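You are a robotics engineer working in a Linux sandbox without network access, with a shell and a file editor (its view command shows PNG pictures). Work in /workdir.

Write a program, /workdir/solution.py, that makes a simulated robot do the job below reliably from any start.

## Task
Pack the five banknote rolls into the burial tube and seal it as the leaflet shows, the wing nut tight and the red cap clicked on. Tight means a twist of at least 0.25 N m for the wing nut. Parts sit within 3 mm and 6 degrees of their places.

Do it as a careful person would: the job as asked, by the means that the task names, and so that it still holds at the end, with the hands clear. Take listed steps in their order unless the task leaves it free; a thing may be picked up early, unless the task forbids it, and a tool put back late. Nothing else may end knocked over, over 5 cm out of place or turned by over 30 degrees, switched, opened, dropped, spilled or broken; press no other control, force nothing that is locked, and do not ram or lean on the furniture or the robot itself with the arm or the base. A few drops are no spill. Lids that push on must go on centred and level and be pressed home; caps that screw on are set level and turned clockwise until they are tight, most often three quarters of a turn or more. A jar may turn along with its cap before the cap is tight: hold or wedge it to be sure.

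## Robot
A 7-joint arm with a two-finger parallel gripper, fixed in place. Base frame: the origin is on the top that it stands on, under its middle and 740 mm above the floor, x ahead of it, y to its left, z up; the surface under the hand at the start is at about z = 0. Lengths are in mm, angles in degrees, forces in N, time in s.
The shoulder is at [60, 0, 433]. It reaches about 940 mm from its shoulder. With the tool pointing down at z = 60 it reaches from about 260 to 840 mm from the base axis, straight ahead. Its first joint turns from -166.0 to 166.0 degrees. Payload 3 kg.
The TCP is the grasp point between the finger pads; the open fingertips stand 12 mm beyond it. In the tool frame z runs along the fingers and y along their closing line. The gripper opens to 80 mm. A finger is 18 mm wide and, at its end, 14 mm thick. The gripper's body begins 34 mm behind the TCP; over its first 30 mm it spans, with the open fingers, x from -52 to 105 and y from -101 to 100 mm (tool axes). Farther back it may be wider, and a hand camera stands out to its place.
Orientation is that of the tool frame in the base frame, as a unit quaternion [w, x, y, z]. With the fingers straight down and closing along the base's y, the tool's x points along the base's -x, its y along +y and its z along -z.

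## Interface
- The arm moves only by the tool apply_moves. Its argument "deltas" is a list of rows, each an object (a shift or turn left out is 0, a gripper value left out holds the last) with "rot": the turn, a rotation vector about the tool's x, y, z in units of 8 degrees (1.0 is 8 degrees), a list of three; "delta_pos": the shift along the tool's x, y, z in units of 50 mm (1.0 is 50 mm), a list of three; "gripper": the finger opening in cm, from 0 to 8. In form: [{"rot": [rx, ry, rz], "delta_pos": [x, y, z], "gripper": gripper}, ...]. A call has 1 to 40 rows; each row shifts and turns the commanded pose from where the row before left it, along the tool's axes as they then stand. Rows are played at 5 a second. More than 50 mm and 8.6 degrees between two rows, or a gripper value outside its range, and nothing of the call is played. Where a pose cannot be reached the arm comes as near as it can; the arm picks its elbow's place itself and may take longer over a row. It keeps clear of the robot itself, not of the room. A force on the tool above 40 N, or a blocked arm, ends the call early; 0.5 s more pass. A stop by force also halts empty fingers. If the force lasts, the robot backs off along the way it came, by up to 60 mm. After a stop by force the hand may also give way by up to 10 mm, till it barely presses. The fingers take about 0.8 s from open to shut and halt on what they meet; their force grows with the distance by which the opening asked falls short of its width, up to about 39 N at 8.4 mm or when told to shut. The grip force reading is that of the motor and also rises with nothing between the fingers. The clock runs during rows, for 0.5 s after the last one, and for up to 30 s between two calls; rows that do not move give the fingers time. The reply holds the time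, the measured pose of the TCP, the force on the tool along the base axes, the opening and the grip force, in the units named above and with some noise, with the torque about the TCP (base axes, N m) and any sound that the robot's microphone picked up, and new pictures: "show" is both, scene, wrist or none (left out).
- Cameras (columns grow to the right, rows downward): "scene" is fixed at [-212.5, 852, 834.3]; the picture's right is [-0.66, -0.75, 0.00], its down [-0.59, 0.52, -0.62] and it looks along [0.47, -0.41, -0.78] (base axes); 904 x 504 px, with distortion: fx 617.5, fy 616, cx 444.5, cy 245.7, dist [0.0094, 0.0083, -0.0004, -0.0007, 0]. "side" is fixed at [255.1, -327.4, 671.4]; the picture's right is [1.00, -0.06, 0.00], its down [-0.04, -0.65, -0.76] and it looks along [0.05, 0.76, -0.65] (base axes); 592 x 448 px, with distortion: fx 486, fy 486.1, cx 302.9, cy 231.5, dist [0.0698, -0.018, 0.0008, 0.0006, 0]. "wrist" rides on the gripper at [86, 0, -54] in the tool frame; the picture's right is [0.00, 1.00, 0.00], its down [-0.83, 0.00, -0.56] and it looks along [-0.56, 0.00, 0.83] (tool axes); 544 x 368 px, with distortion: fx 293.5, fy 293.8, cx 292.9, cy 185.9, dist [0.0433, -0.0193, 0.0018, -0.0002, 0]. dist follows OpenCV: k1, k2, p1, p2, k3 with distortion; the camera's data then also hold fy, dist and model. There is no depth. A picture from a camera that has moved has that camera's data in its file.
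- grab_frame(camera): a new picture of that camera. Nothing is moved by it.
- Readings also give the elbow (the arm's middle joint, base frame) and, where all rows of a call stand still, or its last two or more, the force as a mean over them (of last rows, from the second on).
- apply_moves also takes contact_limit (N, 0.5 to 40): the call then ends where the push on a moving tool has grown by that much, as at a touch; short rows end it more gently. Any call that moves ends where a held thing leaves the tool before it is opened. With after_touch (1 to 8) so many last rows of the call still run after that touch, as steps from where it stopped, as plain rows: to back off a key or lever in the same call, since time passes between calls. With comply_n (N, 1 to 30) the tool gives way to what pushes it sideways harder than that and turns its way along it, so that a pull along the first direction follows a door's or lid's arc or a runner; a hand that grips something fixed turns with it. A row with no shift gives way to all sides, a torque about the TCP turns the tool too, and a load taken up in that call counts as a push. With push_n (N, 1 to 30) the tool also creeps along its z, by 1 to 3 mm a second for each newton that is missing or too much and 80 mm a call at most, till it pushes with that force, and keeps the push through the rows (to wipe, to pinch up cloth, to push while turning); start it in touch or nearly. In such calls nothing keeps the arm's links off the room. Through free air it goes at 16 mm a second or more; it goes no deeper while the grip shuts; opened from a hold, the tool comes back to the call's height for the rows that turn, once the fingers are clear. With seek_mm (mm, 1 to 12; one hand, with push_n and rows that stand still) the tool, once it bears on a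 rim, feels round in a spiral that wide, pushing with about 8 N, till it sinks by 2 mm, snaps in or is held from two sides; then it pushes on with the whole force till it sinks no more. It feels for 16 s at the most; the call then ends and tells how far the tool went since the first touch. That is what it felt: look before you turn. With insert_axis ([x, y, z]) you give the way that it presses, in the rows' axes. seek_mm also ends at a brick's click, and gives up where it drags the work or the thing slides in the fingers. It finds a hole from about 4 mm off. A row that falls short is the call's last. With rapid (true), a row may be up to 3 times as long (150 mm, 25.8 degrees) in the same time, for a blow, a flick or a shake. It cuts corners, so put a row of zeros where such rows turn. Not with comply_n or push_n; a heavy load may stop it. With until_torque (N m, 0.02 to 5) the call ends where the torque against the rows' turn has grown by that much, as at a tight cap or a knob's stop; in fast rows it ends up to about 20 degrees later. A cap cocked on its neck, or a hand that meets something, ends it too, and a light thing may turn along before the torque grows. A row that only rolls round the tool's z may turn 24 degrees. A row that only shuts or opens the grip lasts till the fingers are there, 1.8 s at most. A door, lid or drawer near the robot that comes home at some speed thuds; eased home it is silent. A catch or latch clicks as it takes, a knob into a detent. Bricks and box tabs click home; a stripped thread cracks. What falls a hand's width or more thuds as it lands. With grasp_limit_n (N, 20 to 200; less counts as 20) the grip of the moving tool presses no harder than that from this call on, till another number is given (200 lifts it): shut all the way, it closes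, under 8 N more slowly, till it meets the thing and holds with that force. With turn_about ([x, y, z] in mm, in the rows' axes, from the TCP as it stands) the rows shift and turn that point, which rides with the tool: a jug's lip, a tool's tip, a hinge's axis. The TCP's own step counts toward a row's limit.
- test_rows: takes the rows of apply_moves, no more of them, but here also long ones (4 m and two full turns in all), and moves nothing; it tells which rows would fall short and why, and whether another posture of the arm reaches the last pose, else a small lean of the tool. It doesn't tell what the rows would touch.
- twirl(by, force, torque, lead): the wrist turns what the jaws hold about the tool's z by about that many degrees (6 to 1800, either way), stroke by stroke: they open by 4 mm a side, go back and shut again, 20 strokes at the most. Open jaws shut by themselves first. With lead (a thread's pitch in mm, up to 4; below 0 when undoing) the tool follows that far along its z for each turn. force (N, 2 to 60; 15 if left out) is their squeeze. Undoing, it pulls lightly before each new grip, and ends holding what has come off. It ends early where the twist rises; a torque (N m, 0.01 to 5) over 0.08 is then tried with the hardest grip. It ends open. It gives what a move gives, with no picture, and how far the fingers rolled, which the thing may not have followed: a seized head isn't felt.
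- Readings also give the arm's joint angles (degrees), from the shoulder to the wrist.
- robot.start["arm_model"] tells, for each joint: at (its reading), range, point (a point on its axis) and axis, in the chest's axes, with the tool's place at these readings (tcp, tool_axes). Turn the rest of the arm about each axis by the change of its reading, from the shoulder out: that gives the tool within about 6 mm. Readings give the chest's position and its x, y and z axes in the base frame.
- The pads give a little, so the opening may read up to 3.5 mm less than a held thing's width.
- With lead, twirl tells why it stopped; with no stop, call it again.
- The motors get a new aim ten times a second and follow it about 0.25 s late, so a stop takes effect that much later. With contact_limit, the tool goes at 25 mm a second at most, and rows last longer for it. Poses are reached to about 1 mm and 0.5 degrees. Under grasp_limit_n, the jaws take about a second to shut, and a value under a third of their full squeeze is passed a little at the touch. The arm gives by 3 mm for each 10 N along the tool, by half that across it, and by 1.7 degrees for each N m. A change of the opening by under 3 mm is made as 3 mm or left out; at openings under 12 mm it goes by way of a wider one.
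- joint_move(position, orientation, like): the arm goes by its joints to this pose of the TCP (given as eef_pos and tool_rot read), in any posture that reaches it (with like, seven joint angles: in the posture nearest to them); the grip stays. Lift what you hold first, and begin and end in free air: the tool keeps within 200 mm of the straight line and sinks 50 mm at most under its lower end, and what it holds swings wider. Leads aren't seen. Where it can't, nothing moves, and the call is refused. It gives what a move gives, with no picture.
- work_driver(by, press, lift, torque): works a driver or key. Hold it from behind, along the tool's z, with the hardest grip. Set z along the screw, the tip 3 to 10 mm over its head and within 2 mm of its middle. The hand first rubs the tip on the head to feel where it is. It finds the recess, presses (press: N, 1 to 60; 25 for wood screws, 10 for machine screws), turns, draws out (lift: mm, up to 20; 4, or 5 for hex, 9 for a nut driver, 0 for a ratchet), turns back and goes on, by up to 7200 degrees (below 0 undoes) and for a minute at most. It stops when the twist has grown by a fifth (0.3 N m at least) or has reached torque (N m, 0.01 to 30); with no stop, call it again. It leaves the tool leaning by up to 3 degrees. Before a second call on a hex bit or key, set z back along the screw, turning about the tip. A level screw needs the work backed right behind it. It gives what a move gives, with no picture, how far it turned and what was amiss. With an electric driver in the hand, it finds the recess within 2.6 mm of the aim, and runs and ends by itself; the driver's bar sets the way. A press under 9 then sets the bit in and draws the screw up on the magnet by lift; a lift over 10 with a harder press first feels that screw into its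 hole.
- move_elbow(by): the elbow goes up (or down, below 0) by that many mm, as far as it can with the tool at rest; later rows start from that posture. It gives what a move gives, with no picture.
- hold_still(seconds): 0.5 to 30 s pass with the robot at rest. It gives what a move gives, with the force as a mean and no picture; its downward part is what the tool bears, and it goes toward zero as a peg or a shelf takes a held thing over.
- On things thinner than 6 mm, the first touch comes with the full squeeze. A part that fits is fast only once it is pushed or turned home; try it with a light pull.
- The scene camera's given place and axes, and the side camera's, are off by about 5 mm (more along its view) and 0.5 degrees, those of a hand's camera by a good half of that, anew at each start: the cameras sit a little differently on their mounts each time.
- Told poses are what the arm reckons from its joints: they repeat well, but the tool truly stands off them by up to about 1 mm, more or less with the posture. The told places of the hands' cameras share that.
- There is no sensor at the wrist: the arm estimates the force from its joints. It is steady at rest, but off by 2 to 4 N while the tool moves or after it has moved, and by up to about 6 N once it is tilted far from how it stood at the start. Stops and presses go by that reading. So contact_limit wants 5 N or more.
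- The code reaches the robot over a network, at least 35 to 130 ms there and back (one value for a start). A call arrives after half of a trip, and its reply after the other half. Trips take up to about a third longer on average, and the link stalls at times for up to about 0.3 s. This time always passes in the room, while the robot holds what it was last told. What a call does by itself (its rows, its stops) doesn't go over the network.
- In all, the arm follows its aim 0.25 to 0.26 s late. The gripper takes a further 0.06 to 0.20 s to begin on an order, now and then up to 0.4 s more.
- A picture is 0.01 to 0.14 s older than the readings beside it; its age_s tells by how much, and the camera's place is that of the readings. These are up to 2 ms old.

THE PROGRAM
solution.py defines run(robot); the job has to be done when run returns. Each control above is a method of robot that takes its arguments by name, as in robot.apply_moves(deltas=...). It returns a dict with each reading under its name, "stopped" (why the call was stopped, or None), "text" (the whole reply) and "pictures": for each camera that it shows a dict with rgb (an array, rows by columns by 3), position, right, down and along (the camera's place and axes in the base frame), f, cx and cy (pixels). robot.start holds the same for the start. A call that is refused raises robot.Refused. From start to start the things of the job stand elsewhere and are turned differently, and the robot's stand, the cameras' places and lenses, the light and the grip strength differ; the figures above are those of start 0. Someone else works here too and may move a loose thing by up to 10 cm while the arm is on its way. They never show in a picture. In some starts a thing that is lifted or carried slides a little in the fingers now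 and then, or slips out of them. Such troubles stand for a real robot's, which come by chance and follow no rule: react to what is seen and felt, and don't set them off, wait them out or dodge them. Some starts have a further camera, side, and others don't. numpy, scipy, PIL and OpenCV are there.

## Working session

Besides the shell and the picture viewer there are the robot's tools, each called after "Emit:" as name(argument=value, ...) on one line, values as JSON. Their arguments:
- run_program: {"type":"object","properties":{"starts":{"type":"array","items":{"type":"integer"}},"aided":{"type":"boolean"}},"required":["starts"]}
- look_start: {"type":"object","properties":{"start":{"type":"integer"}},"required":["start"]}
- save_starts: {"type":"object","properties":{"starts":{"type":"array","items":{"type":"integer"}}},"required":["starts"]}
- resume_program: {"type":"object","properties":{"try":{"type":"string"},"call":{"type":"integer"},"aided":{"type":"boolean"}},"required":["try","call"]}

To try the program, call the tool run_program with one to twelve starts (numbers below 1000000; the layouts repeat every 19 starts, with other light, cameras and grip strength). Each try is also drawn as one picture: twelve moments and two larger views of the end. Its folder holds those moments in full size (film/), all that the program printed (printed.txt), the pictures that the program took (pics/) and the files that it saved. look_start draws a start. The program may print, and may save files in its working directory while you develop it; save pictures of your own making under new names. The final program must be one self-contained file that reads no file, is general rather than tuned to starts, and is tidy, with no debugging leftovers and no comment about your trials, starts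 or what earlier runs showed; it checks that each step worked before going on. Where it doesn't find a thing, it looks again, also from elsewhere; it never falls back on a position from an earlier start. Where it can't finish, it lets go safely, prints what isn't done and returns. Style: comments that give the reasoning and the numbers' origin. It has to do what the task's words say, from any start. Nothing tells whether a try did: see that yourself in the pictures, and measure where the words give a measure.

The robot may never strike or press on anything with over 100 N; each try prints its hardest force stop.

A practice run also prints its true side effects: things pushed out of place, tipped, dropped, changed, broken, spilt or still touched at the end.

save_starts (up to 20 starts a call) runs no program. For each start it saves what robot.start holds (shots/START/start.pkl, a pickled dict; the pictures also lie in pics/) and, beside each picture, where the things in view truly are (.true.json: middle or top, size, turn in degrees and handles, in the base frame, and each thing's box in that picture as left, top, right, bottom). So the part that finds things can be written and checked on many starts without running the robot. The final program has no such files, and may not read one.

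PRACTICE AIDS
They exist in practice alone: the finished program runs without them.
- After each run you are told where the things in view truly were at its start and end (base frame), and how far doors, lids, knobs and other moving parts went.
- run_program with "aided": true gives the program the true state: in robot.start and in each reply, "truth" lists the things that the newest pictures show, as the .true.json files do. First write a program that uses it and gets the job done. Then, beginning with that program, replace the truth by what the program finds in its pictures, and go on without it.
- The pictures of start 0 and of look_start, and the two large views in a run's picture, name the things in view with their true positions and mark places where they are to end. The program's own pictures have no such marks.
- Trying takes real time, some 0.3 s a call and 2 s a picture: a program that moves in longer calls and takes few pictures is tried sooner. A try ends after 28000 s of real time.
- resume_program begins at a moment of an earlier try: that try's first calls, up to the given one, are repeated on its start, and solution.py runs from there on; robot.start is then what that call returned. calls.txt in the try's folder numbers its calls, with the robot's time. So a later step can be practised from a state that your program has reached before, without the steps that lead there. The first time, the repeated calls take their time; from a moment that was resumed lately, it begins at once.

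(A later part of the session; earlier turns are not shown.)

```bash
cd /workdir; cat src/d_eye.py src/f_bench.py
```

```text
# ---------------------------------------------------------------------------------------------
# Pictures

def sample(image, uv, method=cv2.INTER_LINEAR):
    """An image's values at any array of pixel places."""
    flat = uv.reshape(-1, 2).astype(np.float32)
    rows = np.resize(flat, (len(flat) // 1024 + 1, 1024, 2))       # remap wants a 2-D map
    out = cv2.remap(image, rows, None, method, borderMode=cv2.BORDER_REPLICATE)
    return out.reshape((-1,) + image.shape[2:])[:len(flat)].reshape(uv.shape[:-1] + image.shape[2:])


def blur(image, sigma):
    return cv2.GaussianBlur(image, (0, 0), sigma)


class View:
    """A picture with its camera. T is the camera's pose: the told one, corrected by mount."""

    def __init__(self, picture, mount=np.eye(4)):
        u, _, v = np.linalg.svd(np.array([picture[k] for k in ("right", "down", "along")], float).T)
        self.told = pose(u @ v, picture["position"])
        self.T = self.told @ mount
        self.focal = np.array([picture["f"], picture.get("fy", picture["f"])])
        self.centre = np.array([picture["cx"], picture["cy"]])
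        self.dist = np.array(picture.get("dist", np.zeros(5)), float)
        self.rgb = np.asarray(picture["rgb"], np.float32)
        self.size = np.array(self.rgb.shape[1::-1])
        self.clear = np.pad(np.ones(self.size[::-1] - 6, np.uint8), 3)

    @property
    def eye(self):
        return self.T[:3, 3]

    def pixels(self, P):
        """Pixel places of points; those behind the camera land outside the picture."""
        C = (P - self.eye) @ self.T[:3, :3]
        depth = np.maximum(C[..., 2], 1e-3)
        x, y = C[..., 0] / depth, C[..., 1] / depth
        k1, k2, p1, p2, k3 = self.dist
        r = np.minimum(x * x + y * y, 1.6)      # beyond the corners the lens formula folds back
        g = 1 + r * (k1 + r * (k2 + r * k3)) + 2 * np.clip(p1 * y + p2 * x, -0.1, 0.1)
        return np.stack([x * g + p2 * r, y * g + p1 * r], -1) * self.focal + self.centre

    def sees(self, uv, mask=None):
        u, v = np.moveaxis(np.clip(uv + 0.5, 0, self.size - 1).astype(int), -1, 0)
        return (self.clear if mask is None else mask)[v, u] > 0

    def ground(self, uv, z):
        """Where the rays of pixels meet the level z; far away if they don't."""
        if not len(uv):
            return np.zeros((0, 3))
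        flat = cv2.undistortPoints(((uv - self.centre) / self.focal).reshape(-1, 1, 2), np.eye(3), self.dist)[:, 0]
        rays = np.c_[flat, np.ones(len(flat))] @ self.T[:3, :3].T
        return self.eye + rays * ((z - self.eye[2]) / np.minimum(rays[:, 2:], -1e-3))

    def without(self, bodies, margin):
        """The mask of clear pixels, less the outlines of these sets of points and a margin."""
        mask = self.clear.copy()
        for points in bodies:
            points = points[(points - self.eye) @ self.T[:3, 2] > 5]
            if len(points):
                hull = cv2.convexHull(self.pixels(points).clip(-3000, 3000).round().astype(np.int32))
                cv2.fillConvexPoly(mask, hull, 0)
                cv2.polylines(mask, [hull], True, 0, 2 * margin)
        return mask

    @cached_property
    def smooth(self):
        """The picture with its grain eased, scaled so that steps count alike in light and shade."""
        return blur(self.rgb, 0.7) / np.sqrt(blur(self.rgb.mean(2), 12) + 10)[..., None]

    @cached_property
    def slopes(self):
        """Each pixel's edge as a complex number: its strength, in units of the grain, and twice the
        angle of its normal, so that light-on-dark and dark-on-light are the same."""
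        g = cv2.Sobel(self.smooth, -1, 1, 0) + 1j * cv2.Sobel(self.smooth, -1, 0, 1)
        doubled = (g * g).sum(2)
        strength = np.sqrt(np.abs(doubled)) + 1e-6
        return doubled / strength / max(np.median(strength), 0.5)

    @cached_property
    def grain(self):
        return max(np.median(norm(self.smooth[:, 1:] - self.smooth[:, :-1], axis=2)), 0.1)

    def field(self, sigma):
        """The edges levelled to 0..1 against their neighbourhood and spread by sigma pixels."""
        strength = np.abs(self.slopes).astype(np.float32)
        level = self.slopes / (np.maximum(cv2.dilate(strength, np.ones((3, 3))), strength) + 3)
        return blur(np.dstack([level.real, level.imag]).astype(np.float32), sigma) * max(1, 0.9 * sigma)

    @cached_property
    def fields(self):
        return {"fine": self.field(0.4), "coarse": self.field(1.6)}

    @cached_property
    def edgels(self):
        """The pixels on the crests of edges, and the edges' directions there."""
        strength = np.abs(self.slopes).astype(np.float32)
        v, u = np.nonzero((strength > 4) & (self.clear > 0))
        uv, half = np.c_[u, v].astype(float), np.angle(self.slopes[v, u]) / 2
        normal = np.c_[np.cos(half), np.sin(half)]
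        crest = strength[v, u] >= np.maximum(sample(strength, uv + normal), sample(strength, uv - normal))
        return uv[crest], normal[crest] @ [[0, 1], [-1, 0]]

    @cached_property
    def tints(self):
        """Masks of the kit's colours, from log(red / green) and log(blue / green) after the
        picture's own greys are set to 0. The bounds lie halfway from grey to each colour."""
        log = np.log(blur(self.rgb, 0.9) + 4)
        a, b = log[..., 0] - log[..., 1], log[..., 2] - log[..., 1]
        grey = np.hypot(a + 0.05, b + 0.15) < 0.17      # the room's light is a little yellow
        if grey.mean() > 0.03:
            a, b = a - np.median(a[grey]), b - np.median(b[grey])
        lit = self.rgb.max(2) > 25
        red = (a > 0.5) & (b > -0.35 * a)
        masks = {"green": (blur(a, 1.2) < -0.13) & (b < 0), "blue": (a < -0.1) & (b > 0.18),
                 "orange": (a > 0.16) & (b < 0.03) & ~red, "red": red}
        return {name: (mask & lit).astype(np.float32) for name, mask in masks.items()}

    def likeness(self, P, T, grade):
        """How well the picture's edges run along a model's (about 0 by chance, up to 1): as a plain
        mean, and as the geometric mean of the best and the worst direction, in which one straight
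        line alone counts for nothing. P and T may hold many poses of the model."""
        uv = self.pixels(P)
        dx, dy = np.moveaxis(unit(self.pixels(P + T * 0.2) - uv), -1, 0)
        edge = sample(self.fields[grade], uv)
        agreement = self.sees(uv) * (edge[..., 0] * (dy * dy - dx * dx) - 2 * edge[..., 1] * dx * dy)

        def determinant(w, floor):
            return ((w * dx * dx).sum(-1) + floor) * ((w * dy * dy).sum(-1) + floor) - (w * dx * dy).sum(-1) ** 2

        mean = agreement.mean(-1)
        return mean, (mean > 0) * np.sqrt(np.maximum(determinant(agreement, 0), 0) / determinant(1, 0.5))

    def outline(self, thing, others):
        """The thing's edge points and tangents that this picture can show, and their share of all."""
        P, T = thing.shape.outline(put(inv(thing.T), self.eye))
        P, T = put(thing.T, P), T @ thing.T[:3, :3].T
        keep = self.sees(self.pixels(P))
        keep[keep] = ~hidden(P[keep], self.eye, others)
        return P[keep], T[keep], keep.mean()

    def sightings(self, thing, others, reach):
        """For the thing's edge points: the point, how many pixels its image moves across the edge
        for each mm along the base axes, and how far off (up to reach) the picture's edge is."""
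        P, T, _ = self.outline(thing, others)
        uv, side = self.pixels(P), unit(np.cross(P - self.eye, T))
        along = unit(self.pixels(P + T * 0.1) - uv)
        across = along @ [[0, 1], [-1, 0]]
        gain = side * ((self.pixels(P + side * 0.1) - uv) * across).sum(1, keepdims=True) / 0.1
        s = np.arange(-reach - 1, reach + 1.01, 0.5)
        line = uv[:, None] + across[:, None] * s[:, None]
        profile = sum(sample(self.smooth, line + k * along[:, None], cv2.INTER_CUBIC) for k in (-1.3, 0, 1.3)) / 3
        step = norm(profile[:, 2:] - profile[:, :-2], axis=2)
        before, here, after, s = step[:, :-2], step[:, 1:-1], step[:, 2:], s[2:-2]
        merit = here * (here >= before) * (here >= after) * np.exp(-0.85 * (s / reach) ** 2)
        best = np.arange(len(P)), merit.argmax(1)
        before, here, after = before[best], here[best], after[best]
        offset = s[best[1]] + 0.25 * (before - after) / np.minimum(before - 2 * here + after, -1e-6)
        found = (merit[best] > 0) & (here > 1.6 * self.grain)
        return P[found], gain[found], offset[found]


def motion(x, centre):
    """A small shift and turn (six numbers) about a centre."""
    return shift(x[:3]) @ about(centre, turn(x[3:]))


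def levers(P, gain, centre):
    """Pixels of offset for each of the six numbers of a motion about the centre."""
    return np.c_[gain, np.radians(np.cross(P - centre, gain))]


def robust_step(J, offsets, reach, so_far):
    """The step that best explains the offsets, in units of each unknown's expected size. Stray
    edges are weighted down; errors of neighbouring points are alike, so each counts as 0.7 px."""
    step = np.zeros(J.shape[1])
    for _ in range(4):
        weights = 2 / (1 + ((offsets - J @ step) / (reach / 4)) ** 2)
        step = np.linalg.solve(J.T @ (J * weights[:, None]) + np.eye(len(step)), J.T @ (weights * offsets) - so_far)
    return step


def correction(things, views, others, slack, reaches=(5, 3.5, 2.5, 2, 1.5), axes=np.eye(3)):
    """The motion that brings things, moved as one, onto their edges in the views. slack is how
    far the first of them may be off: three shifts and three turns, along the given axes."""
    basis, total, moved = np.kron(np.eye(2), axes) * slack, np.zeros(6), np.eye(4)
    for reach in reaches:
        now = [thing.moved(moved) for thing in things]
        P, gain, offsets = joined(view.sightings(thing, others + [t for t in now if t is not thing], reach)
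                                  for view in views for thing in now)
        step = robust_step(levers(P, gain, now[0].middle) @ basis, offsets, reach, total)
        total += step
        moved = motion(basis @ step, now[0].middle) @ moved
    return moved


def fit(thing, *arguments, **options):
    return thing.moved(correction([thing], *arguments, **options))


def evidence(thing, views, others):
    """The likeness of the thing's visible edges, and how many whole sights that rests on."""
    total = sights = 0.0
    for view in views:
        P, T, share = view.outline(thing, others)
        if len(P):
            total, sights = total + share * view.likeness(P, T, "fine")[1], sights + share
    return total / (sights + 0.1), sights

# ---------------------------------------------------------------------------------------------
# The bench: what is where, and the looks that keep this up to date

# Joint moves keep above this layer, so they clear even things that were moved unseen: with the
# route's margin it is as high as the pipe, the tallest loose thing.
LOW_LAYER = Thing(Shape([box((-1500, 1500), (-1500, 1500), (-300, 102))], 500), np.eye(4))
TRAVEL_HEIGHT = 135.0

# The parts, easiest to find first, so that each masks its edges for the harder ones.
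KIT = ["pipe", "lid", "carrier", "ring", "puck"] + ["roll"] * 5 + ["cap", "washer", "nut"]

# The least merit of a find: between that of true finds (0.4 to 0.7, less for the nut and the thin
# ring) and that of the best chance match.
SURE = {"lid": 0.36, "washer": 0.32, "pipe": 0.33, "carrier": 0.3, "ring": 0.27, "nut": 0.27}


def sure(name):
    return SURE.get(name, 0.2)


class Bench:
    def __init__(self, robot):
        self.robot, self.arm = robot, Arm(robot)
        self.mount = np.eye(4)
        self.camera = inv(self.arm.tool) @ View(robot.start["pictures"]["wrist"]).told
        self.loose, self.built = [], []
        self.held = self.hold = None        # the thing in the hand, posed in the tool frame, and how

    def lay_out(self, board):
        self.board, self.table = Thing(BOARD, board), Thing(TABLE, np.eye(4))
        self.frame, self.fittings, self.walls = (Thing(s, board) for s in (FRAME, FITTINGS, WALLS))
        self.foot = Thing(FOOT, board @ shift(FOOT_PLACE))
        self.leaflet = Thing(LEAFLET, board @ shift(LEAFLET_PLACE))
        self.heading = heading_of(board[:, 0])

    def things(self, *but):
        every = [self.table, self.board, self.frame, self.fittings, self.walls, self.foot, self.leaflet, STAND]
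        return [t for t in every + self.built + self.loose if not any(t is b for b in but)]

    def screens(self, *but):
        """What may hide a part from the camera."""
        load = [self.held.moved(self.arm.tool)] if self.held else []
        return self.things(self.table, self.board, self.frame, self.walls, *but) + load

    def level(self, place):
        return BOARD_TOP if (np.abs(put(inv(self.board.T), place)[:2]) < BOARD_HALF).all() else 0.0

    def body(self):
        """Points all over the hand and its load, in the tool frame."""
        return np.concatenate([hand_points(self.arm.width)[::3]] + ([self.held.skin] if self.held else []))

    def replace(self, old, new):
        self.loose = [t for t in self.loose if t is not old] + [new]
        return new

    # -- Looking

    def travel(self, q):
        self.arm.travel(q, self.things() + [LOW_LAYER], self.body())

    def look(self, **options):
        """A picture from the hand at rest, without the fingers."""
        self.arm.move(rest=1, loaded=True, show="wrist", **options)
        view = View(self.arm.reply["pictures"]["wrist"], self.mount)
        view.clear = view.without([put(self.arm.tool, block.corners) for block in fingers(self.arm.width)], 2)
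        return view

    def look_at(self, target, distance, facing=None, period=360, lean=34, care=0.8):
        """A picture from that far off a point, heading near facing and leaning near lean (34 looks
        straight down) as far as the arm can. care is the cost of a degree of heading."""
        things, points, options = self.things() + [LOW_LAYER], self.body(), []
        for heading, slant in itertools.product(range(0, 360, 15), (0, 12, 24, 40)):
            T = stance(heading, lean - slant)
            eye = T @ self.camera
            T = shift(target - eye[:3, 2] * distance - eye[:3, 3]) @ T
            T = raised(T, max(0, TRAVEL_HEIGHT - put(T, points)[:, 2].min()))
            cost = slant + (0 if facing is None else care * abs(wrap(heading - facing, period)))
            cost += 60 * hidden(target[None] + 10 * Z, put(T, self.camera[:3, 3]), [STAND, TRUNK, self.leaflet])[0]
            options.append((cost + 0.05 * norm(twist(self.arm.tool, T)), T))
        best = (np.inf, None)
        for cost, T in sorted(options, key=lambda o: o[0]):
            if cost < best[0] and gap(put(T, points), things + [TRUNK]) > 25:
                found = best_posture([T], things, self.arm.q)
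                if found and cost + found[0] < best[0]:
                    best = cost + found[0], found[1][-1]
        if best[1] is None:
            raise Trouble("no place to look from")
        self.travel(best[1])
        return self.look()

    def sweep(self, x=0.0, facing=0.0):
        """Pictures from above all along the board, each overlapping half of the last."""
        ys = np.linspace(-380, 380, 5) * (-1 if put(inv(self.board.T), self.arm.tool[:3, 3])[1] > 0 else 1)
        views = []
        for y in ys:
            try:
                views.append(self.look_at(put(self.board.T, [x, y, 0]), 420, self.heading + facing, 180))
            except Trouble as trouble:
                print(f"One place was not looked at: {trouble}.")
        return views

    def survey(self):
        """Find the board, calibrate the hand camera on it, and find the leaflet and the parts."""
        views = [View(picture) for picture in self.robot.start["pictures"].values()]
        for bearing in (0, -50, 50, -100, 100, None):
            board = rough_board(views)
            if board is not None:
                break
            if bearing is None:
                raise Trouble("the green board is nowhere to be seen")
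            self.lay_out(shift([5000, 0, 0]))       # nothing is known: only the stand is in the way
            views.append(self.look_at(SHOULDER * [1, 1, 0] + spin(2, bearing) @ X * 380, 520))
        for least in (0.33, 0.3, 0.25):     # the foot's likeness is 0.4 to 0.6 when all is right
            self.lay_out(board)
            views = self.sweep()
            board = rough_board(views)
            if board is None:
                break
            steps = np.arange(-21, 22, 3)
            board = best_motion(Thing(BOARD, board), slides(board, steps, steps, np.arange(-3, 3.1, 0.75)), views, [])[1].T
            self.lay_out(board)
            self.find_leaflet(views)
            # Views from three sides tell the camera's own offset from the board's.
            views += [self.look_at(self.foot.middle - 40 * Z, 290, self.heading + side, lean=22) for side in (-90, 0, 90)]
            self.mount, board, miss = calibrate(views, board, [STAND])
            self.lay_out(board)
            self.trace("calibrated", miss=miss, foot=str([round(evidence(self.foot, [view], [STAND])[0], 2) for view in views[-3:]]))
            if miss < 0.5 and all(evidence(self.foot, [view], [STAND])[0] > least for view in views[-3:]):
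                self.find_leaflet(views)
                self.foot = fit(self.foot, views[-3:], [], [0.6, 0.6, 0, 0, 0, 0], (2, 1.5))
                self.stock(views)
                return
        raise Trouble("the board and the foot could not be made out")

    def find_leaflet(self, views):
        motions = slides(self.leaflet.T, range(-12, 40, 4), range(-110, 111, 4), range(-8, 9, 2))
        self.leaflet = fit(best_motion(self.leaflet, motions, views, [])[1], views, [], [5, 5, 0, 0, 0, 2])

    # -- Finding

    def search(self, name, views, near=None, but=()):
        """Candidates (merit, thing) for a part that is not among the known ones, best first."""
        shape, others = SHAPES[name], self.screens(*but)
        region = Region(self.board.T, 340, 560) if near is None else Region(shift(near * [1, 1, 0]), 150, 150)
        bodies = [t.skin for t in others if t is not self.fittings and t is not STAND]
        if name in ("nut", "washer"):
            bodies += [put(self.board.T, joined(s.creases(20))[0]) for s in FITTINGS.solids + FRAME.solids]
        masks, found = [view.without(bodies, 3) for view in views], []
        solid = [t for t in others if t is not self.fittings or name in ("nut", "washer")]
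        for place in clues(shape, views, masks, region, (14, 6) if name == "ring" else (8, 0)):
            if np.abs(put(inv(self.board.T), place)[1]) < 570 and gap(place[None] + 20 * Z, [self.walls]) > 0:
                fits = [self.settled(merit, thing, views, others)
                        for merit, thing in poses_near(shape, place, self.restings(name, place), views, others)
                        if gap(thing.middle[None], solid) > 5 and gap(thing.skin, solid) > -4]
                found += sorted(fits, key=lambda f: -f[0])[:1]
        return sorted(found, key=lambda f: -f[0])

    def restings(self, name, place):
        """The ways (attitude, level) in which a part can rest about here. At the board's edge it
        may be on either side, and washer and nut may be propped on it by 15 to 35 degrees."""
        local = put(inv(self.board.T), place)[:2]
        beyond, flat = np.abs(local) - BOARD_HALF, ATTITUDES.get(name, UPRIGHT)
        levels = [BOARD_TOP] * bool(beyond.max() < 14) + [0.0] * bool(beyond.max() > -14)
        ways = [(R, level + 3 * (name == "ring")) for level in levels for R in flat]
        if name in ("washer", "nut") and -14 < beyond.max() < 25:
            for outward in self.heading + np.array([90 - 90 * np.sign(local[0]), 90 * np.sign(local[1])])[beyond > -14]:
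                ways += [(tipped(tilt, outward) @ R, 0.0) for tilt in (18, 30) for R in flat if R[2, 2] > 0.99]
            if name == "nut":       # on the rim of its hub and the corner of one wing
                ways += [(R, 0.0) for R in turned([tipped(32, 0)], 12)]
        return ways

    def settled(self, merit, thing, views, others):
        """A find that is nearly flat, made to rest on the table, the board or the rails if it fits
        about as well there: that is surer than the pictures' idea of its height and tilt. One that
        is tilted counts for less unless it touches what would hold it so."""
        tilt, up = tilt_of(thing.T), thing.T[:3, 2]
        rest = min((0, 90, 180, LYING.get(thing.name, 0)), key=lambda angle: abs(angle - tilt))
        if abs(tilt - rest) > (22 if thing.name in ("cap", "roll") else 9):
            props = [[self.table, self.board]] if tilt > 100 else [[self.table], [self.board]]
            afloat = max(abs(gap(thing.skin, prop)) for prop in props)
            return merit * np.clip(1.15 - 0.1 * afloat, 0.7, 1), thing
        flat = thing.moved(about(thing.middle, swing(up, tipped(rest, heading_of(up)) @ Z)))
        if rest == LYING["nut"]:        # on both wing tips
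            wings, level = flat.T[:3, 0], unit(np.cross(Z, up))
            flat = flat.moved(about(thing.middle, swing(wings, level * np.sign(wings @ level))))
        ray = thing.middle - min((view.eye for view in views), key=lambda eye: norm(eye - thing.middle))
        rests = []
        for level in (0, BOARD_TOP) + (RAIL_TOP,) * (thing.name == "ring"):
            rested = flat.moved(shift(ray / ray[2] * (level - flat.skin[:, 2].min())))
            rested = fit(rested, views, others, [2, 2, 0, 0, 0, 4], (3, 2, 1.5))
            off_board = (np.abs(put(inv(self.board.T), rested.middle)[:2]) - BOARD_HALF).max()
            borne = {0: True, BOARD_TOP: off_board < 3, RAIL_TOP: gap(rested.skin, [self.fittings]) < 1}[level]
            if borne and gap(rested.skin, [self.board, self.fittings]) > -2:
                rests.append((merit_of(rested, views, others), rested))
        return max([(0.75 * merit, thing)] + rests, key=lambda r: r[0])

    def stock(self, views):
        """Take stock of all loose parts anew."""
        self.loose, wanted = [], list(KIT)
        for thing in self.built:
            wanted.remove(thing.name)
        for name in dict.fromkeys(wanted):
            count = wanted.count(name)
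            for _ in range(min(count, 3)):
                for merit, thing in self.search(name, views) if count else ():
                    # The small parts are only guesses for now; they get a close look in their turn.
                    least = sure(name) * (0.5 if name in SMALL else 1)
                    if count and merit > least and gap(thing.skin, self.loose) > -4 and gap(thing.middle[None], self.loose) > 5:
                        self.loose.append(Thing(thing.shape, thing.T, name in SMALL or tilt_of(thing.T) > 5))
                        count -= 1

    def review(self, view, *but):
        """Someone may have moved a thing: look nearby for those that this picture should show
        and does not."""
        for thing in [t for t in self.loose if t not in but]:
            others = self.screens(thing)
            if evidence(thing, [view], others)[1] > 0.75 and merit_of(thing, [view], others) < 0.5 * sure(thing.name):
                merit, found = (self.search(thing.name, [view], thing.middle, [thing]) or [(0, None)])[0]
                if merit > sure(thing.name):
                    self.replace(thing, Thing(found.shape, found.T, doubt=True))
```

```bash
cd /workdir; cat src/e_find.py; cat w/dev.py w/build.py w/ed.py
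```

```text
# ---------------------------------------------------------------------------------------------
# Finding things in pictures

def level_grid(xs, ys, z=0.0):
    return np.stack(np.broadcast_arrays(xs[None], ys[:, None], z), -1).astype(float)


def rough_board(views):
    """The board's pose to about a centimetre: the rectangle of its size that holds most of the
    green seen on the table, and has least green round it."""
    steps = np.arange(-1100, 1101, 8.0)
    grid = level_grid(steps, steps, BOARD_TOP)
    green = np.max([sample(v.tints["green"], uv) * v.sees(uv) for v in views for uv in [v.pixels(grid)]], axis=0)
    green[norm(grid, axis=2) > 1050] = 0
    window, found = level_grid(*[np.arange(-400, 401, 8.0)] * 2), []
    for yaw in range(-90, 90, 3):
        outside = (np.abs((window @ spin(2, yaw))[..., :2]) - BOARD_HALF + 6).max(2)
        kernel = np.clip(-outside / 8, -1, 1) * (outside < 40)
        kernel += 0.3 * np.clip(-outside / 150, 0, 1)       # of equals, take the centred one
        fitness = cv2.filter2D(green, -1, kernel, borderType=cv2.BORDER_CONSTANT)
        found.append((fitness.max(), yaw, grid.reshape(-1, 3)[fitness.argmax()] * [1, 1, 0]))
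    fitness, yaw, place = max(found, key=lambda f: f[0])
    if fitness < 250:       # under a tenth of the board
        return None
    outward = spin(2, yaw)[:, 0] @ (place - SHOULDER) > 0
    return pose(spin(2, yaw if outward else yaw + 180), place)


def matches(thing, motions, views, others, grade="coarse"):
    """For each of many small motions, how well it lays the thing's outline on the views' edges (and
    its body on its colour)."""
    merit = np.zeros(len(motions))
    for view in views:
        P, T, share = view.outline(thing, others)
        if len(P):
            every = max(1, len(P) // 70)
            P, T = put(motions, P[::every]), T[::every] @ np.swapaxes(motions[:, :3, :3], 1, 2)
            merit += share * np.average(view.likeness(P, T, grade), 0, (1, 2))
            if thing.shape.tint:
                uv = view.pixels(0.8 * P + 0.2 * put(motions, thing.middle[None]))
                merit += share * sample(view.tints[thing.shape.tint], uv).mean(1)
    return merit


def best_motion(thing, motions, views, others, grade="coarse"):
    """The merit of the motion that matches best, and the thing so moved."""
    merit = matches(thing, motions, views, others, grade)
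    return merit.max(), thing.moved(motions[merit.argmax()])


def slides(T, xs, ys, yaws=(0,)):
    """Motions in the plane of pose T."""
    return T @ np.array([pose(spin(2, a), (x, y, 0)) for a in yaws for x in xs for y in ys]) @ inv(T)


def shakes(centre, slack, axes=np.eye(3)):
    """Motions about a centre that fill a cloud of the given size; the first is none at all."""
    x = np.random.default_rng(1).normal(size=(400, 6)) * slack * np.linspace(0, 1, 400)[:, None] ** 0.3
    x, motions = x @ np.kron(np.eye(2), axes).T, np.tile(np.eye(4), (len(x), 1, 1))
    motions[:, :3, :3], motions[:, :3, 3] = Rotation.from_rotvec(x[:, 3:], degrees=True).as_matrix(), x[:, :3]
    return about(centre, motions)


def landmarks(board):
    return [Thing(BOARD, board), Thing(FITTINGS, board), Thing(FOOT, board @ shift(FOOT_PLACE))]


def camera_shift(view, board, others):
    """The shift, in its own axes, that brings one view's camera onto the landmarks. The two edges
    of the foot's frame lie only 8 mm apart, so a fit from afar could take one for the other."""
    steps = np.array(list(itertools.product(range(-18, 19, 2), range(-18, 19, 2), (-8, 0, 8))))
    motions = np.array([shift(-view.T[:3, :3] @ step) for step in steps])
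    merit = sum(matches(mark, motions, [view], others) for mark in landmarks(board) + [Thing(FRAME, board)])
    return steps[merit.argmax()]


def calibrate(views, board, others):
    """The true mount of the hand camera and the pose of the board, fitted together to the board's
    fixed edges in views from different sides. Returns both and the edges' median miss in pixels."""
    # Expected errors: the camera's mount is off by about 3 mm and 0.3 degrees, the board lies flat
    # on the table, and the arm adds under a millimetre to each view.
    slack = np.array([[3, 3, 4, 0.4, 0.4, 0.4], [20, 20, 0.5, 0.05, 0.05, 3]]
                     + [[0.3, 0.3, 0.3, 0.03, 0.03, 0.03]] * len(views))
    x = np.zeros(slack.shape)
    for k, view in enumerate(views):
        view.T = view.told
        x[2 + k, :3] = camera_shift(view, board, others)
    for reach in (5, 5, 4, 3, 2.5, 2, 1.5, 1.5):
        mount, place = motion(x[0], 0 * Z), motion(x[1], board[:3, 3]) @ board
        marks, rows = landmarks(place), []
        for k, view in enumerate(views):
            view.T = view.told @ mount @ motion(x[2 + k], 0 * Z)
            P, gain, offsets = joined(view.sightings(mark, others + [m for m in marks if m is not mark], reach)
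                                      for mark in marks)
            J = np.zeros((len(P),) + slack.shape)
            J[:, 0] = J[:, 2 + k] = -levers(P, gain, view.eye) @ np.kron(np.eye(2), view.T[:3, :3])
            J[:, 1] = levers(P, gain, place[:3, 3])
            rows.append(((J * slack).reshape(len(P), -1), offsets))
        J, offsets = joined(rows)
        x += slack * robust_step(J, offsets, reach, (x / slack).ravel()).reshape(slack.shape)
        x[2:] = x[2:].clip(-4 * slack[2:], 4 * slack[2:])       # more than that is a wrong edge
    for view in views:
        view.T = view.told @ mount
    return mount, place, np.median(np.abs(offsets))


def tipped(tilt, toward=90):
    """The turn that tips z by so many degrees toward a heading."""
    return spin(2, toward) @ spin(1, tilt) @ spin(2, -toward)


def turned(attitudes, step, period=360):
    return [spin(2, yaw) @ R for R in attitudes for yaw in range(0, period, step)]


# The ways each part can rest on a flat top: standing or on its side, and the nut also on its wing
# tips and the rim of its hub.
UPRIGHT, LYING = [np.eye(3)], {"roll": 90, "cap": 90, "nut": 126}
ATTITUDES = {"carrier": turned(UPRIGHT, 8, 72), "roll": UPRIGHT + turned([tipped(90)], 10, 180),
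             "cap": UPRIGHT + turned([tipped(90)], 15),
             "nut": turned(UPRIGHT, 10, 180) + turned([tipped(LYING["nut"])], 10)
             + turned([tipped(90) @ spin(2, roll) for roll in (-14, 0, 14)], 10)}

# Circles (height, radius) on the tops of the grey parts.
CIRCLES = {"ring": [(6, 58), (6, 52)], "pipe": [(110, 55), (110, 52)], "lid": [(16, 58), (31.5, 20.5)],
           "carrier": [(4, 50.5), (48, 8)], "washer": [(9, 15), (9, 4.4)]}


class Region:
    """The part of the table that a search covers, in cells of 2 mm: a rectangle round pose T."""
    CELL = 2.0

    def __init__(self, T, half_x, half_y):
        self.T, self.half = T, np.array([half_x, half_y])
        self.grid = put(T, level_grid(*(np.arange(-h, h, self.CELL) for h in self.half)))

    def count(self, P, weights, spread):
        """The weights summed near each cell."""
        cells = ((put(inv(self.T), P)[:, :2] + self.half) / self.CELL).round().astype(int)
        inside = ((cells >= 0) & (cells < self.grid.shape[1::-1])).all(1)
        sums = np.zeros(self.grid.shape[:2])
        np.add.at(sums, (cells[inside, 1], cells[inside, 0]), weights[inside])
        return blur(sums, spread / self.CELL)

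    def peaks(self, merit, count):
        top = (merit == cv2.dilate(merit, np.ones((9, 9)))) & (merit > max(0.15 * merit.max(), 1e-6))
        return self.grid[top][np.argsort(-merit[top])[:count]]


def clues(shape, views, masks, region, levels):
    """Places worth a closer search: patches of the part's colour, middles of its circles, or for
    the nut, spots where edges of many directions meet. masks leave out what is known already."""
    if shape.tint:
        places = []
        for height, spread in ((12, 14), (55, 8)) if shape.name == "roll" else ((8, shape.radius / 2),):
            colour = sights = 0.5
            for view, mask in zip(views, masks):
                uv = view.pixels(region.grid + Z * (height + np.mean(levels)))
                seen = view.sees(uv, mask)
                colour, sights = colour + seen * sample(view.tints[shape.tint], uv), sights + seen
            merit = blur((colour - 0.5) / sights, spread / region.CELL)
            places += list(region.peaks(merit * (merit > 0.1), 5))
        return places
    merits = []
    for level in levels:
        merit = 0
        for (view, mask), (height, radius) in itertools.product(zip(views, masks), CIRCLES.get(shape.name, [(10, 0)])):
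            uv, along = (a[view.sees(view.edgels[0], mask)] for a in view.edgels)
            P = view.ground(uv, level + height)
            step = view.ground(uv + along, level + height) - P
            length, out = np.minimum(norm(step, axis=1), 3), np.cross(Z, unit(step))
            if radius:
                merit += sum(region.count(P + side * radius * out, length / radius ** 0.5, 2.5) for side in (1, -1))
            else:
                doubled = (out[:, 0] + 1j * out[:, 1]) ** 2
                merit += region.count(P, length, 7) - np.hypot(*(region.count(P, length * part, 7)
                                                                 for part in (doubled.real, doubled.imag)))
        merits.append(merit)
    return list(region.peaks(np.max(merits, axis=0), 6))


def colouring(thing, views, others):
    """The share of the thing's body that shows its colour."""
    inside = thing.middle + 0.7 * (thing.skin - thing.middle)
    shown = [sample(view.tints[thing.shape.tint], uv)[view.sees(uv) & ~hidden(inside, view.eye, others, 1.5)]
             for view in views for uv in [view.pixels(inside)]]
    return sum(s.sum() for s in shown) / (sum(len(s) for s in shown) + 1)


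def merit_of(thing, views, others):
    """How surely the views show the thing there: its edges, and its colour if it has one."""
    return evidence(thing, views, others)[0] * (colouring(thing, views, others) ** 2 if thing.shape.tint else 1)


def poses_near(shape, place, restings, views, others):
    """The best fits, with their merits, of a shape that rests at about this place in one of the
    given ways (attitude, level)."""
    steps = {"roll": np.arange(-12, 13, 3), "nut": np.arange(-15, 16, 2.5)}.get(shape.name, np.arange(-6, 7, 2))
    motions, starts, fits = slides(np.eye(4), steps, steps), {}, []
    views = [view for view in views if view.sees(view.pixels(place + Z * restings[0][1]))] or views
    for R, level in restings:
        T = pose(R, (place - R @ shape.middle) * [1, 1, 0] + Z * (level - (shape.skin @ R[2]).min()))
        starts.setdefault(round(tilt_of(T) / 45), []).append(best_motion(Thing(shape, T), motions, views, others))
    for _, thing in (start for alike in starts.values() for start in sorted(alike, key=lambda s: -s[0])[:3]):
        if shape.name in SMALL:     # edges of small parts lie close together and would mislead the fit
            for size in (1.5, 1, 0.5):
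                thing = best_motion(thing, shakes(thing.middle, size * np.array([1, 1, 1, 4, 4, 4])), views, others, "fine")[1]
            fits.append(fit(thing, views, others, [3, 3, 3, 8, 8, 8], (1.5, 1.5)))
        else:
            fits.append(fit(thing, views, others, [6, 6, 3, 4, 4, 15], (5, 3.5, 2.5, 1.5)))
    return [(merit_of(thing, views, others), thing) for thing in fits]


def flipped(thing):
    return Thing(thing.shape, thing.T @ about(thing.shape.middle, turn(X * 180)))


def cap_mouth(cap, view, others):
    """How much the end that the cap's pose puts below looks like its open end; 1 is a clear sign."""
    eye = put(inv(cap.T), view.eye)
    facing, toward = -unit(eye - cap.shape.middle)[2], unit(eye * [1, 1, 0])
    if not view.sees(view.pixels(cap.skin)).all() or hidden(cap.middle[None], view.eye, others)[0] or facing < -0.25:
        return 0.0
    if facing < 0.25:
        # From the side, the red outline narrows within 1 mm at the open end, within 2 at the dome.
        zs = np.arange(-6, 12, 0.1)
        P = np.outer(np.arange(-10, 10.1, 0.25), np.cross(Z, toward)) + zs[:, None, None] * Z
        shade = np.log(sample(view.rgb, view.pixels(put(cap.T, P))) + 4)
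        width = np.clip(shade[..., 0] - shade[..., 1] - 0.2, 0, 0.6).sum(1)
        width /= np.median(width[zs > 5]) + 1e-6
        return -0.1 * ((width > 0.4) & (width < 0.85) & (zs < 5)).sum()
    # From the end, the hole is a dark spot with brighter red all round it: 3 times as bright in
    # shade, 1.25 times where light falls in. On the dome there is no such spot.
    spots = np.array([toward * r + Z * z for r in (-1.5, 0, 1.5) for z in np.arange(-2.5, 2.6, 0.5)])
    P = spots[:, None, None] + (spin(2, np.arange(0, 360, 30)) @ X)[:, None] * np.arange(0, 6.6, 0.5)[:, None]
    red, green, _ = np.moveaxis(sample(blur(view.rgb, 0.5), view.pixels(put(cap.T, P))) + 4, -1, 0)
    rim = (red * (red > 1.4 * green) * (norm(P[..., :2], axis=-1) < 7)).max(2).min(1)
    return np.clip(8 * np.log((rim / red[:, 0, 0]).max() / 1.1 + 1e-3), -0.5, 1.5)


def roll_figure(roll, view, others):
    """How clearly the big dark figure shows where standing rolls have it, 11 to 21 mm above their
    foot; 1 is a clear sign."""
    toward = unit(put(inv(roll.T), view.eye) * [1, 1, 0])
    P = put(roll.T, (spin(2, np.arange(-66, 67, 4)) @ toward * 12)[:, None] + np.outer(np.arange(5, 61), Z))
    uv = view.pixels(P)
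    seen = (view.sees(uv) & ~hidden(P.reshape(-1, 3), view.eye, others).reshape(P.shape[:2])).all(1)
    shade = np.log(sample(view.rgb[..., 1], uv) + 4)[seen]
    return np.clip(np.median(shade, axis=1, keepdims=True) - shade[:, 7:16] - 0.1, 0, 0.3).sum() / 5


def right_way_up(thing, views, others):
    """A cap or lying roll with its underside where the pictures show it, and how clear that is."""
    sign = cap_mouth if thing.name == "cap" else roll_figure
    lead = sum(sign(thing, view, others) - sign(flipped(thing), view, others) for view in views)
    return thing if lead >= 0 else flipped(thing), abs(lead)


def pose_in_hand(thing, view, tool, pad):
    """How a held thing sits in the fingers, and the merit of that. It mostly sits as it was taken,
    but it can sink between the pads and swivel about them: that has to fit clearly better."""
    axes, slack = tool[:3, :3], np.array([1.5, 0.5, 1.5, 0.7, 1.5, 0.7])
    sunk = np.array([shift(-Z * depth) @ about(pad, turn(axes[:, 1] * angle))
                     for depth in range(-2, 16) for angle in range(-15, 16, 3)])
    starts = [thing] + [best_motion(thing, motions, [view], [], grade)[1] for motions, grade in (
        (sunk, "coarse"), (sunk, "fine"), (shakes(pad, 3 * slack, axes), "coarse"))]
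    if thing.name in SMALL:
        slid = np.array([shift(axes @ [x, 0, z]) for x in range(-7, 8) for z in range(-7, 8)])
        swivelled = [best_motion(thing.moved(about(pad, turn(axes[:, 1] * angle))), slid, [view], [])
                     for angle in range(-45, 46, 5)]
        starts += [start for _, start in sorted(swivelled, key=lambda s: -s[0])[:4]]
    fits = [fit(thing, [view], [], slack / 2, (3, 2, 1.5), axes)]
    for start in starts:
        fits.append(fit(start, [view], [], 2 * slack, (5, 3, 2, 1.5), axes))
        for size in (1, 0.4):
            start = best_motion(start, shakes(pad, size * slack, axes), [view], [], "fine")[1]
        fits.append(fit(start, [view], [], slack, (2, 1.5), axes))
    merits = [evidence(t, [view], [])[0] * max(0.8, 1 - 0.03 * norm(t.skin - thing.skin, axis=1).mean()) for t in fits]
    return fits[np.argmax(merits)], max(merits)
import pickle, os, time
np.set_printoptions(precision=1, suppress=True, linewidth=200)
JM=0
def LOG(*a):
    with open('log.txt','a') as f: f.write(' '.join(map(str,a))+'\n')
_print=print
def print(*a): LOG(*a); _print(*a)
class Count:
    def __init__(s, r, n=0): s.r=r; s.n=n; s.start=r.start; s.Refused=r.Refused; s.truth=r.start.get('truth') or []
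    def __getattr__(s, k):
        f=getattr(s.r,k)
        def g(**a):
            try: o=f(**a)
            except s.Refused as e: LOG(f'   #{s.n}+ REFUSED {k}',str(e)[:300],np.array(a.get('like',0)),np.array(a.get('position',0))); raise
            s.n+=1
            if k=='joint_move' and (np.abs(np.array(o['joint angles'])-a['like']).max()>30 or os.environ.get('JM') or JM): LOG(f'   #{s.n} JM asked',np.array(a['like']),'got',np.array(o['joint angles']))
            t=[l for l in o['text'].split('\n') if any(w in l.lower() for w in('sound','heard','thud','click','crack'))]
            if t: print(f'   #{s.n} SOUND',t)
            if o.get('stopped'): LOG(f'   #{s.n} STOP {k}:',o['stopped'][:170])
            if o.get('truth'): s.truth=o['truth']
            return o
        return g
def _draw(view,things,others,zoom,label,size=300):
    im=(255*(view.rgb[:,:,::-1]/255.)**.75).astype(np.uint8)
    u=view.pixels(zoom.skin).clip(0,view.size); m=(u.min(0)+u.max(0))/2; s=size/2/((u.max(0)-u.min(0)).max()/2+12); o=size/2-s*m
    im=cv2.warpAffine(im,np.array([[s,0,o[0]],[0,s,o[1]]]),(size,size),flags=cv2.INTER_CUBIC)
    for t in things:
        for p in view.pixels(view.outline(t,[x for x in things if x is not t]+others)[0])*s+o: cv2.circle(im,(int(p[0]*16),int(p[1]*16)),10,(0,255,255) if t.shape.tint in('red','orange') else (0,0,255),-1,cv2.LINE_AA,4)
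    cv2.putText(im,label,(3,14),0,.45,(255,255,0),1); return im
def LEAN(h): return round(float(np.degrees(np.arctan2(h.T[2,0],-h.T[2,2]))))
def _trace(self,what,thing=None,found=None,views=None,group=None,goal=None,hold=None,**d):
    if hold: d['lean']=LEAN(hold); d['w']=float(hold.width)
    a=self.arm; n=self.robot.n; s=f"#{n} {a.reply['clock']:.0f}s {what}"
    if found is not None:
        s+=f" {found.name} d{found.middle-thing.middle} r{thing.T[:3,:3]@twist(thing.T,found.T)}"
        TT=[t for t in self.robot.truth if t['name'].split()[-1]==found.name]
        if TT: t=min(TT,key=lambda t:norm(t['centre']-found.middle)); s+=f" E{found.middle-t['centre']} t{tilt_of(found.T):.0f}/{t['tilt']}"
        cv2.imwrite(f'v{n:03d}_{what.replace(" ","")}.png',_draw(views[-1],group or [found],[],found,f'{n} {what} {found.name}'))
        v=views[-1]; pickle.dump(dict(rgb=v.rgb.astype(np.uint8),T=v.T,told=v.told,focal=v.focal,centre=v.centre,dist=v.dist,clear=v.clear,tool=a.tool,width=a.width,name=found.name,thing=thing.T,found=found.T),open(f'p{n:03d}_{what.replace(" ","")}.pkl','wb'))
    else:
        s+=f" p{a.tool[:3,3]} w{a.width} g{a.reply['grasp_force']} F{a.force}"
        if goal is not None: s+=f" off{a.tool[:3,3]-goal[:3,3]}"
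    LOG(s,' '.join(f'{k}={round(v,2) if isinstance(v,float) else v}' for k,v in d.items() if v is not None and k!='stopped'))
Hands.trace=_trace
_persist=Job.persist
def _p(self,name,work): _persist(self,name,work); save(self,name)
Job.persist=_p
_run=run
def run(robot): _run(Count(robot))
def save(b,tag):
    st=dict(n=b.robot.n,mount=b.mount,camera=b.camera,board=b.board.T,foot=b.foot.T,leaflet=b.leaflet.T,loose=[(t.name,t.T,t.doubt) for t in b.loose],built=[(t.name,t.T,False) for t in b.built],held=b.held and (b.held.name,b.held.T),aim=b.arm.aim)
    pickle.dump(st,open(f'state{b.robot.n:03d}.pkl','wb')); LOG(f'== {tag} at call {b.robot.n}')
def restore(cls,robot,st):
    b=cls.__new__(cls); b.robot=Count(robot,st['n']); b.arm=Arm(b.robot); A=np.array
    b.mount,b.camera=A(st['mount']),A(st['camera']); b.lay_out(A(st['board'])); b.foot=Thing(FOOT,A(st['foot'])); b.leaflet=Thing(LEAFLET,A(st['leaflet']))
    b.hold=None; b.loose,b.built=([Thing(SHAPES[x[0]],A(x[1]),*x[2:]) for x in st[k]] for k in('loose','built')); b.held=st['held'] and Thing(SHAPES[st['held'][0]],A(st['held'][1])); b.arm.aim=A(st['aim'])
    return b
import glob,sys
s=''.join(open(f).read() for f in sorted(glob.glob('/workdir/src/[a-y]_*.py')))
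for f in sys.argv[1:]: s+='\n\n'+open(f).read()
compile(s,'solution.py','exec'); open('/workdir/solution.py','w').write(s); print(s.count('\n'),'lines')
def sub(f,a,b):
    f=[x for x in __import__('glob').glob('/workdir/src/*.py') if x.split('/')[-1].startswith(f)][0]
    s=open(f).read(); assert s.count(a)==1,(f,a,s.count(a)); open(f,'w').write(s.replace(a,b))
def cut(f,a,z,b):
    "replace from a up to (not including) z"
    f=[x for x in __import__('glob').glob('/workdir/src/*.py') if x.split('/')[-1].startswith(f)][0]
    s=open(f).read(); assert s.count(a)==1,(f,a,s.count(a)); i=s.index(a); k=s.index(z,i+len(a)) if z else len(s); open(f,'w').write(s[:i]+b+s[k:])
```

```bash
cd /workdir; ls runs | tail -20; cat runs/024_start95/log.txt | cut -c1-260 | head -90; sed -n 195,210p runs/024_start95/calls.txt | cut -c1-260; cat w/r1.py; cat w/emb.py
```

```text
022_start105
022_start111
022_start95
022_start96
022_start97
022_start98
022_start99
023_start100
023_start101
023_start102
023_start103
023_start104
023_start105
023_start111
023_start95
023_start96
023_start97
023_start98
023_start99
024_start95
#180 379s examined roll d[-48.3  71.    0. ] r[ 0.1 -0.3 20.4] E[ 2.2 -5.6 -0.1] t90/90 merit=0.44
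#180 379s ends roll d[0. 0. 0.] r[0. 0. 0.] E[ 2.2 -5.6 -0.1] t90/90 clear=4.110607624053955
#183 383s examined roll d[-50.6  76.   -0. ] r[ 0.  -0.1 20.4] E[-0.2 -0.6 -0.1] t90/90 merit=0.41
#183 383s ends roll d[0. 0. 0.] r[0. 0. 0.] E[-0.2 -0.6 -0.1] t90/90 clear=19.60919952392578
#183 383s rake p[175.6 815.7 149.5] w80.0 g0.1 F[-0.9  1.7 -0.2] take=22.99 leave=500.27 lean=43 w=3.0
#186 403s relocated pipe d[ 0.3  0.4 -0. ] r[-0. -0. -0.] E[-0.2  0.2  0. ] t0/0 merit=0.67 sights=0.88
#188 405s relocated pipe d[-0.1  0.2  0. ] r[ 0. -0. -0.] E[-0.3  0.4  0. ] t0/0 merit=0.66 sights=0.75
#191 409s gripped p[416.5 195.6 114.7] w3.9 g33.8 F[-1.5 -0.6  0.2] off[-0.5  0.1 -0.4] 
#195 418s in hand pipe d[-0.4 -1.4  0.1] r[-0.1 -0.1  0. ] E[ 0.  -1.  -1.1] t0/0 merit=0.49
#198 430s raked p[106.6 793.4 117.5] w3.9 g33.0 F[ 0.1  0.1 -3.6] way=[-70.7 -70.7   0. ]
   #201 SOUND ['heard: thud']
   #201 STOP joint_move: the held thing left the tool; the commanded pose is now the measured one
#205 447s examined roll d[-2.7 13.4 -0. ] r[-0.   0.1 11. ] E[-0.6 -0.9 -0.1] t90/90 merit=0.49
#205 447s ends roll d[0. 0. 0.] r[0. 0. 0.] E[-0.6 -0.9 -0.1] t90/90 clear=5.294355392456055
#207 450s examined roll d[-2.6 13.5 -0. ] r[-0.   0.1 11. ] E[-0.5 -0.8 -0.1] t90/90 merit=0.48
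#207 450s ends roll d[0. 0. 0.] r[0. 0. 0.] E[-0.5 -0.8 -0.1] t90/90 clear=13.103059768676758
#207 450s restage p[141.3 787.4 147.3] w11.0 g0.1 F[-0.9 -1.2 -1.4] place=[235.3 353.3  19.9] take=14.79 leave=23.1 lean=-13 w=65.1
#209 462s relocated roll d[-0.1  0.5  0. ] r[ 0.  -0.   0.1] E[-0.6 -0.3 -0.1] t90/90 merit=0.41 sights=1.0
#211 464s relocated roll d[ 0.1 -0.   0. ] r[ 0.   0.  -0.1] E[-0.5 -0.3 -0.1] t90/90 merit=0.34 sights=1.0
#214 468s gripped p[166.6 802.1  18.8] w64.4 g25.7 F[ 2.  -0.7 -1. ] off[-0.1 -0.3 -0. ] 
#217 475s in hand roll d[-0.5 -0.2  0.2] r[0.2 0.4 0.5] E[-0.8  0.2  0.3] t90/90 merit=0.42
   #219 STOP apply_moves: stopped in row 11: the force on the tool changed by as much as was asked; the commanded pose now lies on the row's line, as far along as the tool got
#219 479s lowered p[207.4 370.   27.5] w64.4 g25.3 F[-0.3 -2.  -1. ] off[-0.3 -0.1  0.6] lift=0.0
#221 482s plan roll p[207.8 369.2 154.3] w73.4 g0.1 F[-0.7  0.  -0.2] take=21.86 leave=39.27 lean=-43 w=24.0
#224 489s relocated roll d[-0.8 -2.2  0. ] r[ 0.  -0.  -0.7] E[ 0.4  0.3 -0.1] t90/90 merit=0.38 sights=1.0
#226 490s relocated roll d[-0.5  0.3  0. ] r[-0. -0.  0.] E[-0.1  0.6 -0.1] t90/90 merit=0.41 sights=1.0
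#229 495s gripped p[186.6 379.   24.1] w23.0 g24.7 F[-1.8  0.3  0.3] off[ 0.2 -0.1 -0.7] 
#233 504s in hand roll d[ 0.6  1.1 -0. ] r[ 0.7 -0.3  0. ] E[-0.7 -0.1  0.5] t1/1 merit=0.39
#233 504s stack None d[ 0.7 -0.3 -0.1] r[-0.  -0.1 -1.2] 
#233 504s stack None d[ 0.7 -0.3 -0.1] r[-0.  -0.1 -1.2] 
#235 507s in hand roll d[0.3 0.9 0.2] r[ 0.9 -0.8  0. ] E[0.1 1.1 1.4] t1/0 merit=0.41
#235 507s stack None d[ 0.8 -0.1  1. ] r[-0.1  0.2 -0.2] 
#235 507s cups carrier d[0.3 0.2 0. ] r[-0.  -0.  -1.6] E[-0.7 -0.9  1.1] t0/0 like=0.36 sights=0.62 off=-6.54
#235 507s stack None d[ 0.7 -0.1  1.1] r[-0.1  0.1 -0.2] 
#237 510s lowered p[364.4 434.4 116.7] w23.0 g24.6 F[-0.4  1.3 -2.8] off[-0.1  0.2 10.8] lift=11.0
#239 512s stack None d[ 0.1 -0.6  0.7] r[ 0.1 -0.2 -0.1] 
#239 512s cups carrier d[-0.  -0.1  0. ] r[-0.   0.   0.2] E[-0.3 -0.4  0.7] t0/0 like=0.36 sights=0.58 off=-6.3
#240 513s cranked p[359.4 436.2 117.4] w23.0 g25.5 F[-1.  -0.2 -2.1] off=-6.3
#241 514s stack None d[-0.8 -0.2  0.7] r[-0.  -0.4  0.3] 
#241 514s cups carrier d[-0.1 -0.   0. ] r[-0.  0.  7.] E[-0.2 -0.1  0.8] t0/0 like=0.34 sights=0.56 off=0.72
#244 519s stack None d[ 0.2 -0.5  0.5] r[ 0.1  0.1 -0.8] 
#244 519s placed roll d[ 0.7 -0.6  0.5] r[ 0.1  0.1 -0.8] E[-0.5 -1.   0. ] t0/0 merit=0.0 sights=0.0 free=0.0 dz=4.0 tilt=0.1
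#246 522s stack None d[-1.3  0.4 -0.2] r[-0.2 -0.2 -0.7] 
#246 522s placed roll d[-0.7 -0.6  0. ] r[-0.   0.  -0.7] E[-1.9 -0.9 -0.4] t0/0 merit=0.49 sights=0.76 free=0.5 dz=2.48 tilt=0.92
== roll at call 246
#249 527s stack None d[-0.2  0.1  0.3] r[-0.  -0.2 -0.1] 
#249 527s cups carrier d[-0.2  0.3  0. ] r[ 0.  -0.  -0.9] E[-0.9 -0.5  0.3] t0/0 like=0.33 sights=0.53 off=-0.17
#249 527s square p[337.8 436.8 237.1] w80.0 g0.0 F[-0.1 -1.1 -0.4] off=-0.17
== roll at call 249
#251 530s examined pipe d[  0.6 -15.3   0. ] r[  0.  -0. -30.] E[-0.8 -0.5  0. ] t0/0 merit=0.67
#253 534s examined pipe d[ -0.2 -15.5   0. ] r[ -0.  -0. -30.] E[-1.7 -0.7  0. ] t0/0 merit=0.65
#253 534s plan pipe p[462.6 205.5 259.2] w80.0 g0.0 F[-0.6 -1.1 -0.8] take=17.41 leave=11.72 lean=43 w=3.0
#255 545s relocated pipe d[1.  0.3 0. ] r[ 0. -0. -0.] E[-0.7 -0.4  0. ] t0/0 merit=0.68 sights=0.88
#257 547s relocated pipe d[-0.   0.2  0. ] r[ 0.  0. -0.] E[-0.7 -0.2  0. ] t0/0 merit=0.66 sights=0.75
#260 551s gripped p[416.9 179.6 114.9] w3.9 g33.2 F[-2.  -1.8 -1.9] off[-0.7 -0.2 -0.2] 
#263 555s in hand pipe d[ 1.2 -0.2 -0.5] r[-0.  -0.1  0. ] E[ 0.4  0.6 -0.5] t0/0 merit=0.44
#263 555s stack None d[-0.1  0.   0.6] r[-0.1 -0.   0. ] 
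#265 558s in hand pipe d[-0.1 -0.5  0.1] r[-0.   0.1 -0. ] E[-0.2 -0.1 -0.3] t0/0 merit=0.47
#265 558s stack None d[-0.4 -0.3  0.1] r[-0.1 -0.1 -0. ] 
#267 567s lowered p[347.7 346.8 131.4] w3.9 g33.2 F[-0.2  0.2 -3.2] off[-0.6  0.3 -0.1] lift=0.38
#270 572s stack None d[-0.2 -0.1 -0.5] r[-0.2 -0.   0.1] 
#270 572s placed pipe d[ 0.2 -0.7 -0.6] r[-0.1 -0.   0.1] E[ 0.2 -0.8 -0.7] t0/0 merit=0.62 sights=0.61 free=0.63 dz=-0.04 tilt=0.64
== pipe at call 270
195 418.0 s apply_moves
196 418.8 s apply_moves
197 424.4 s apply_moves
198 430.3 s apply_moves
199 433.1 s apply_moves
200 436.7 s joint_move
201 439.8 s joint_move
202 440.7 s apply_moves
203 441.9 s apply_moves
204 445.5 s joint_move
205 447.0 s apply_moves
206 449.0 s joint_move
207 449.7 s apply_moves
208 460.9 s joint_move
209 462.4 s apply_moves
210 463.4 s apply_moves
def run(robot):
    b=restore(Job,robot,ST); b.arm.aim=b.arm.tool; b.robot.n=CALL
    steps=list(b.steps()); k=len(b.built); k+=(k>8)+(k>12)
    for t in b.loose: t.doubt|=t.name==steps[k][1]
    try:
        for step in steps[k:k+COUNT]: b.persist(*step[1:])
    except Trouble as e: print('STOP',e)
    b.withdraw()
import sys,pickle,numpy as np
st=pickle.load(open(f'/workdir/runs/{sys.argv[1]}/state{int(sys.argv[2]):03d}.pkl','rb'))
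def c(x): return x.tolist() if isinstance(x,np.ndarray) else [c(y) for y in x] if isinstance(x,(list,tuple)) else x
open('/workdir/w/state.py','w').write('ST='+repr({k:c(v) for k,v in st.items()})+'\n')
```

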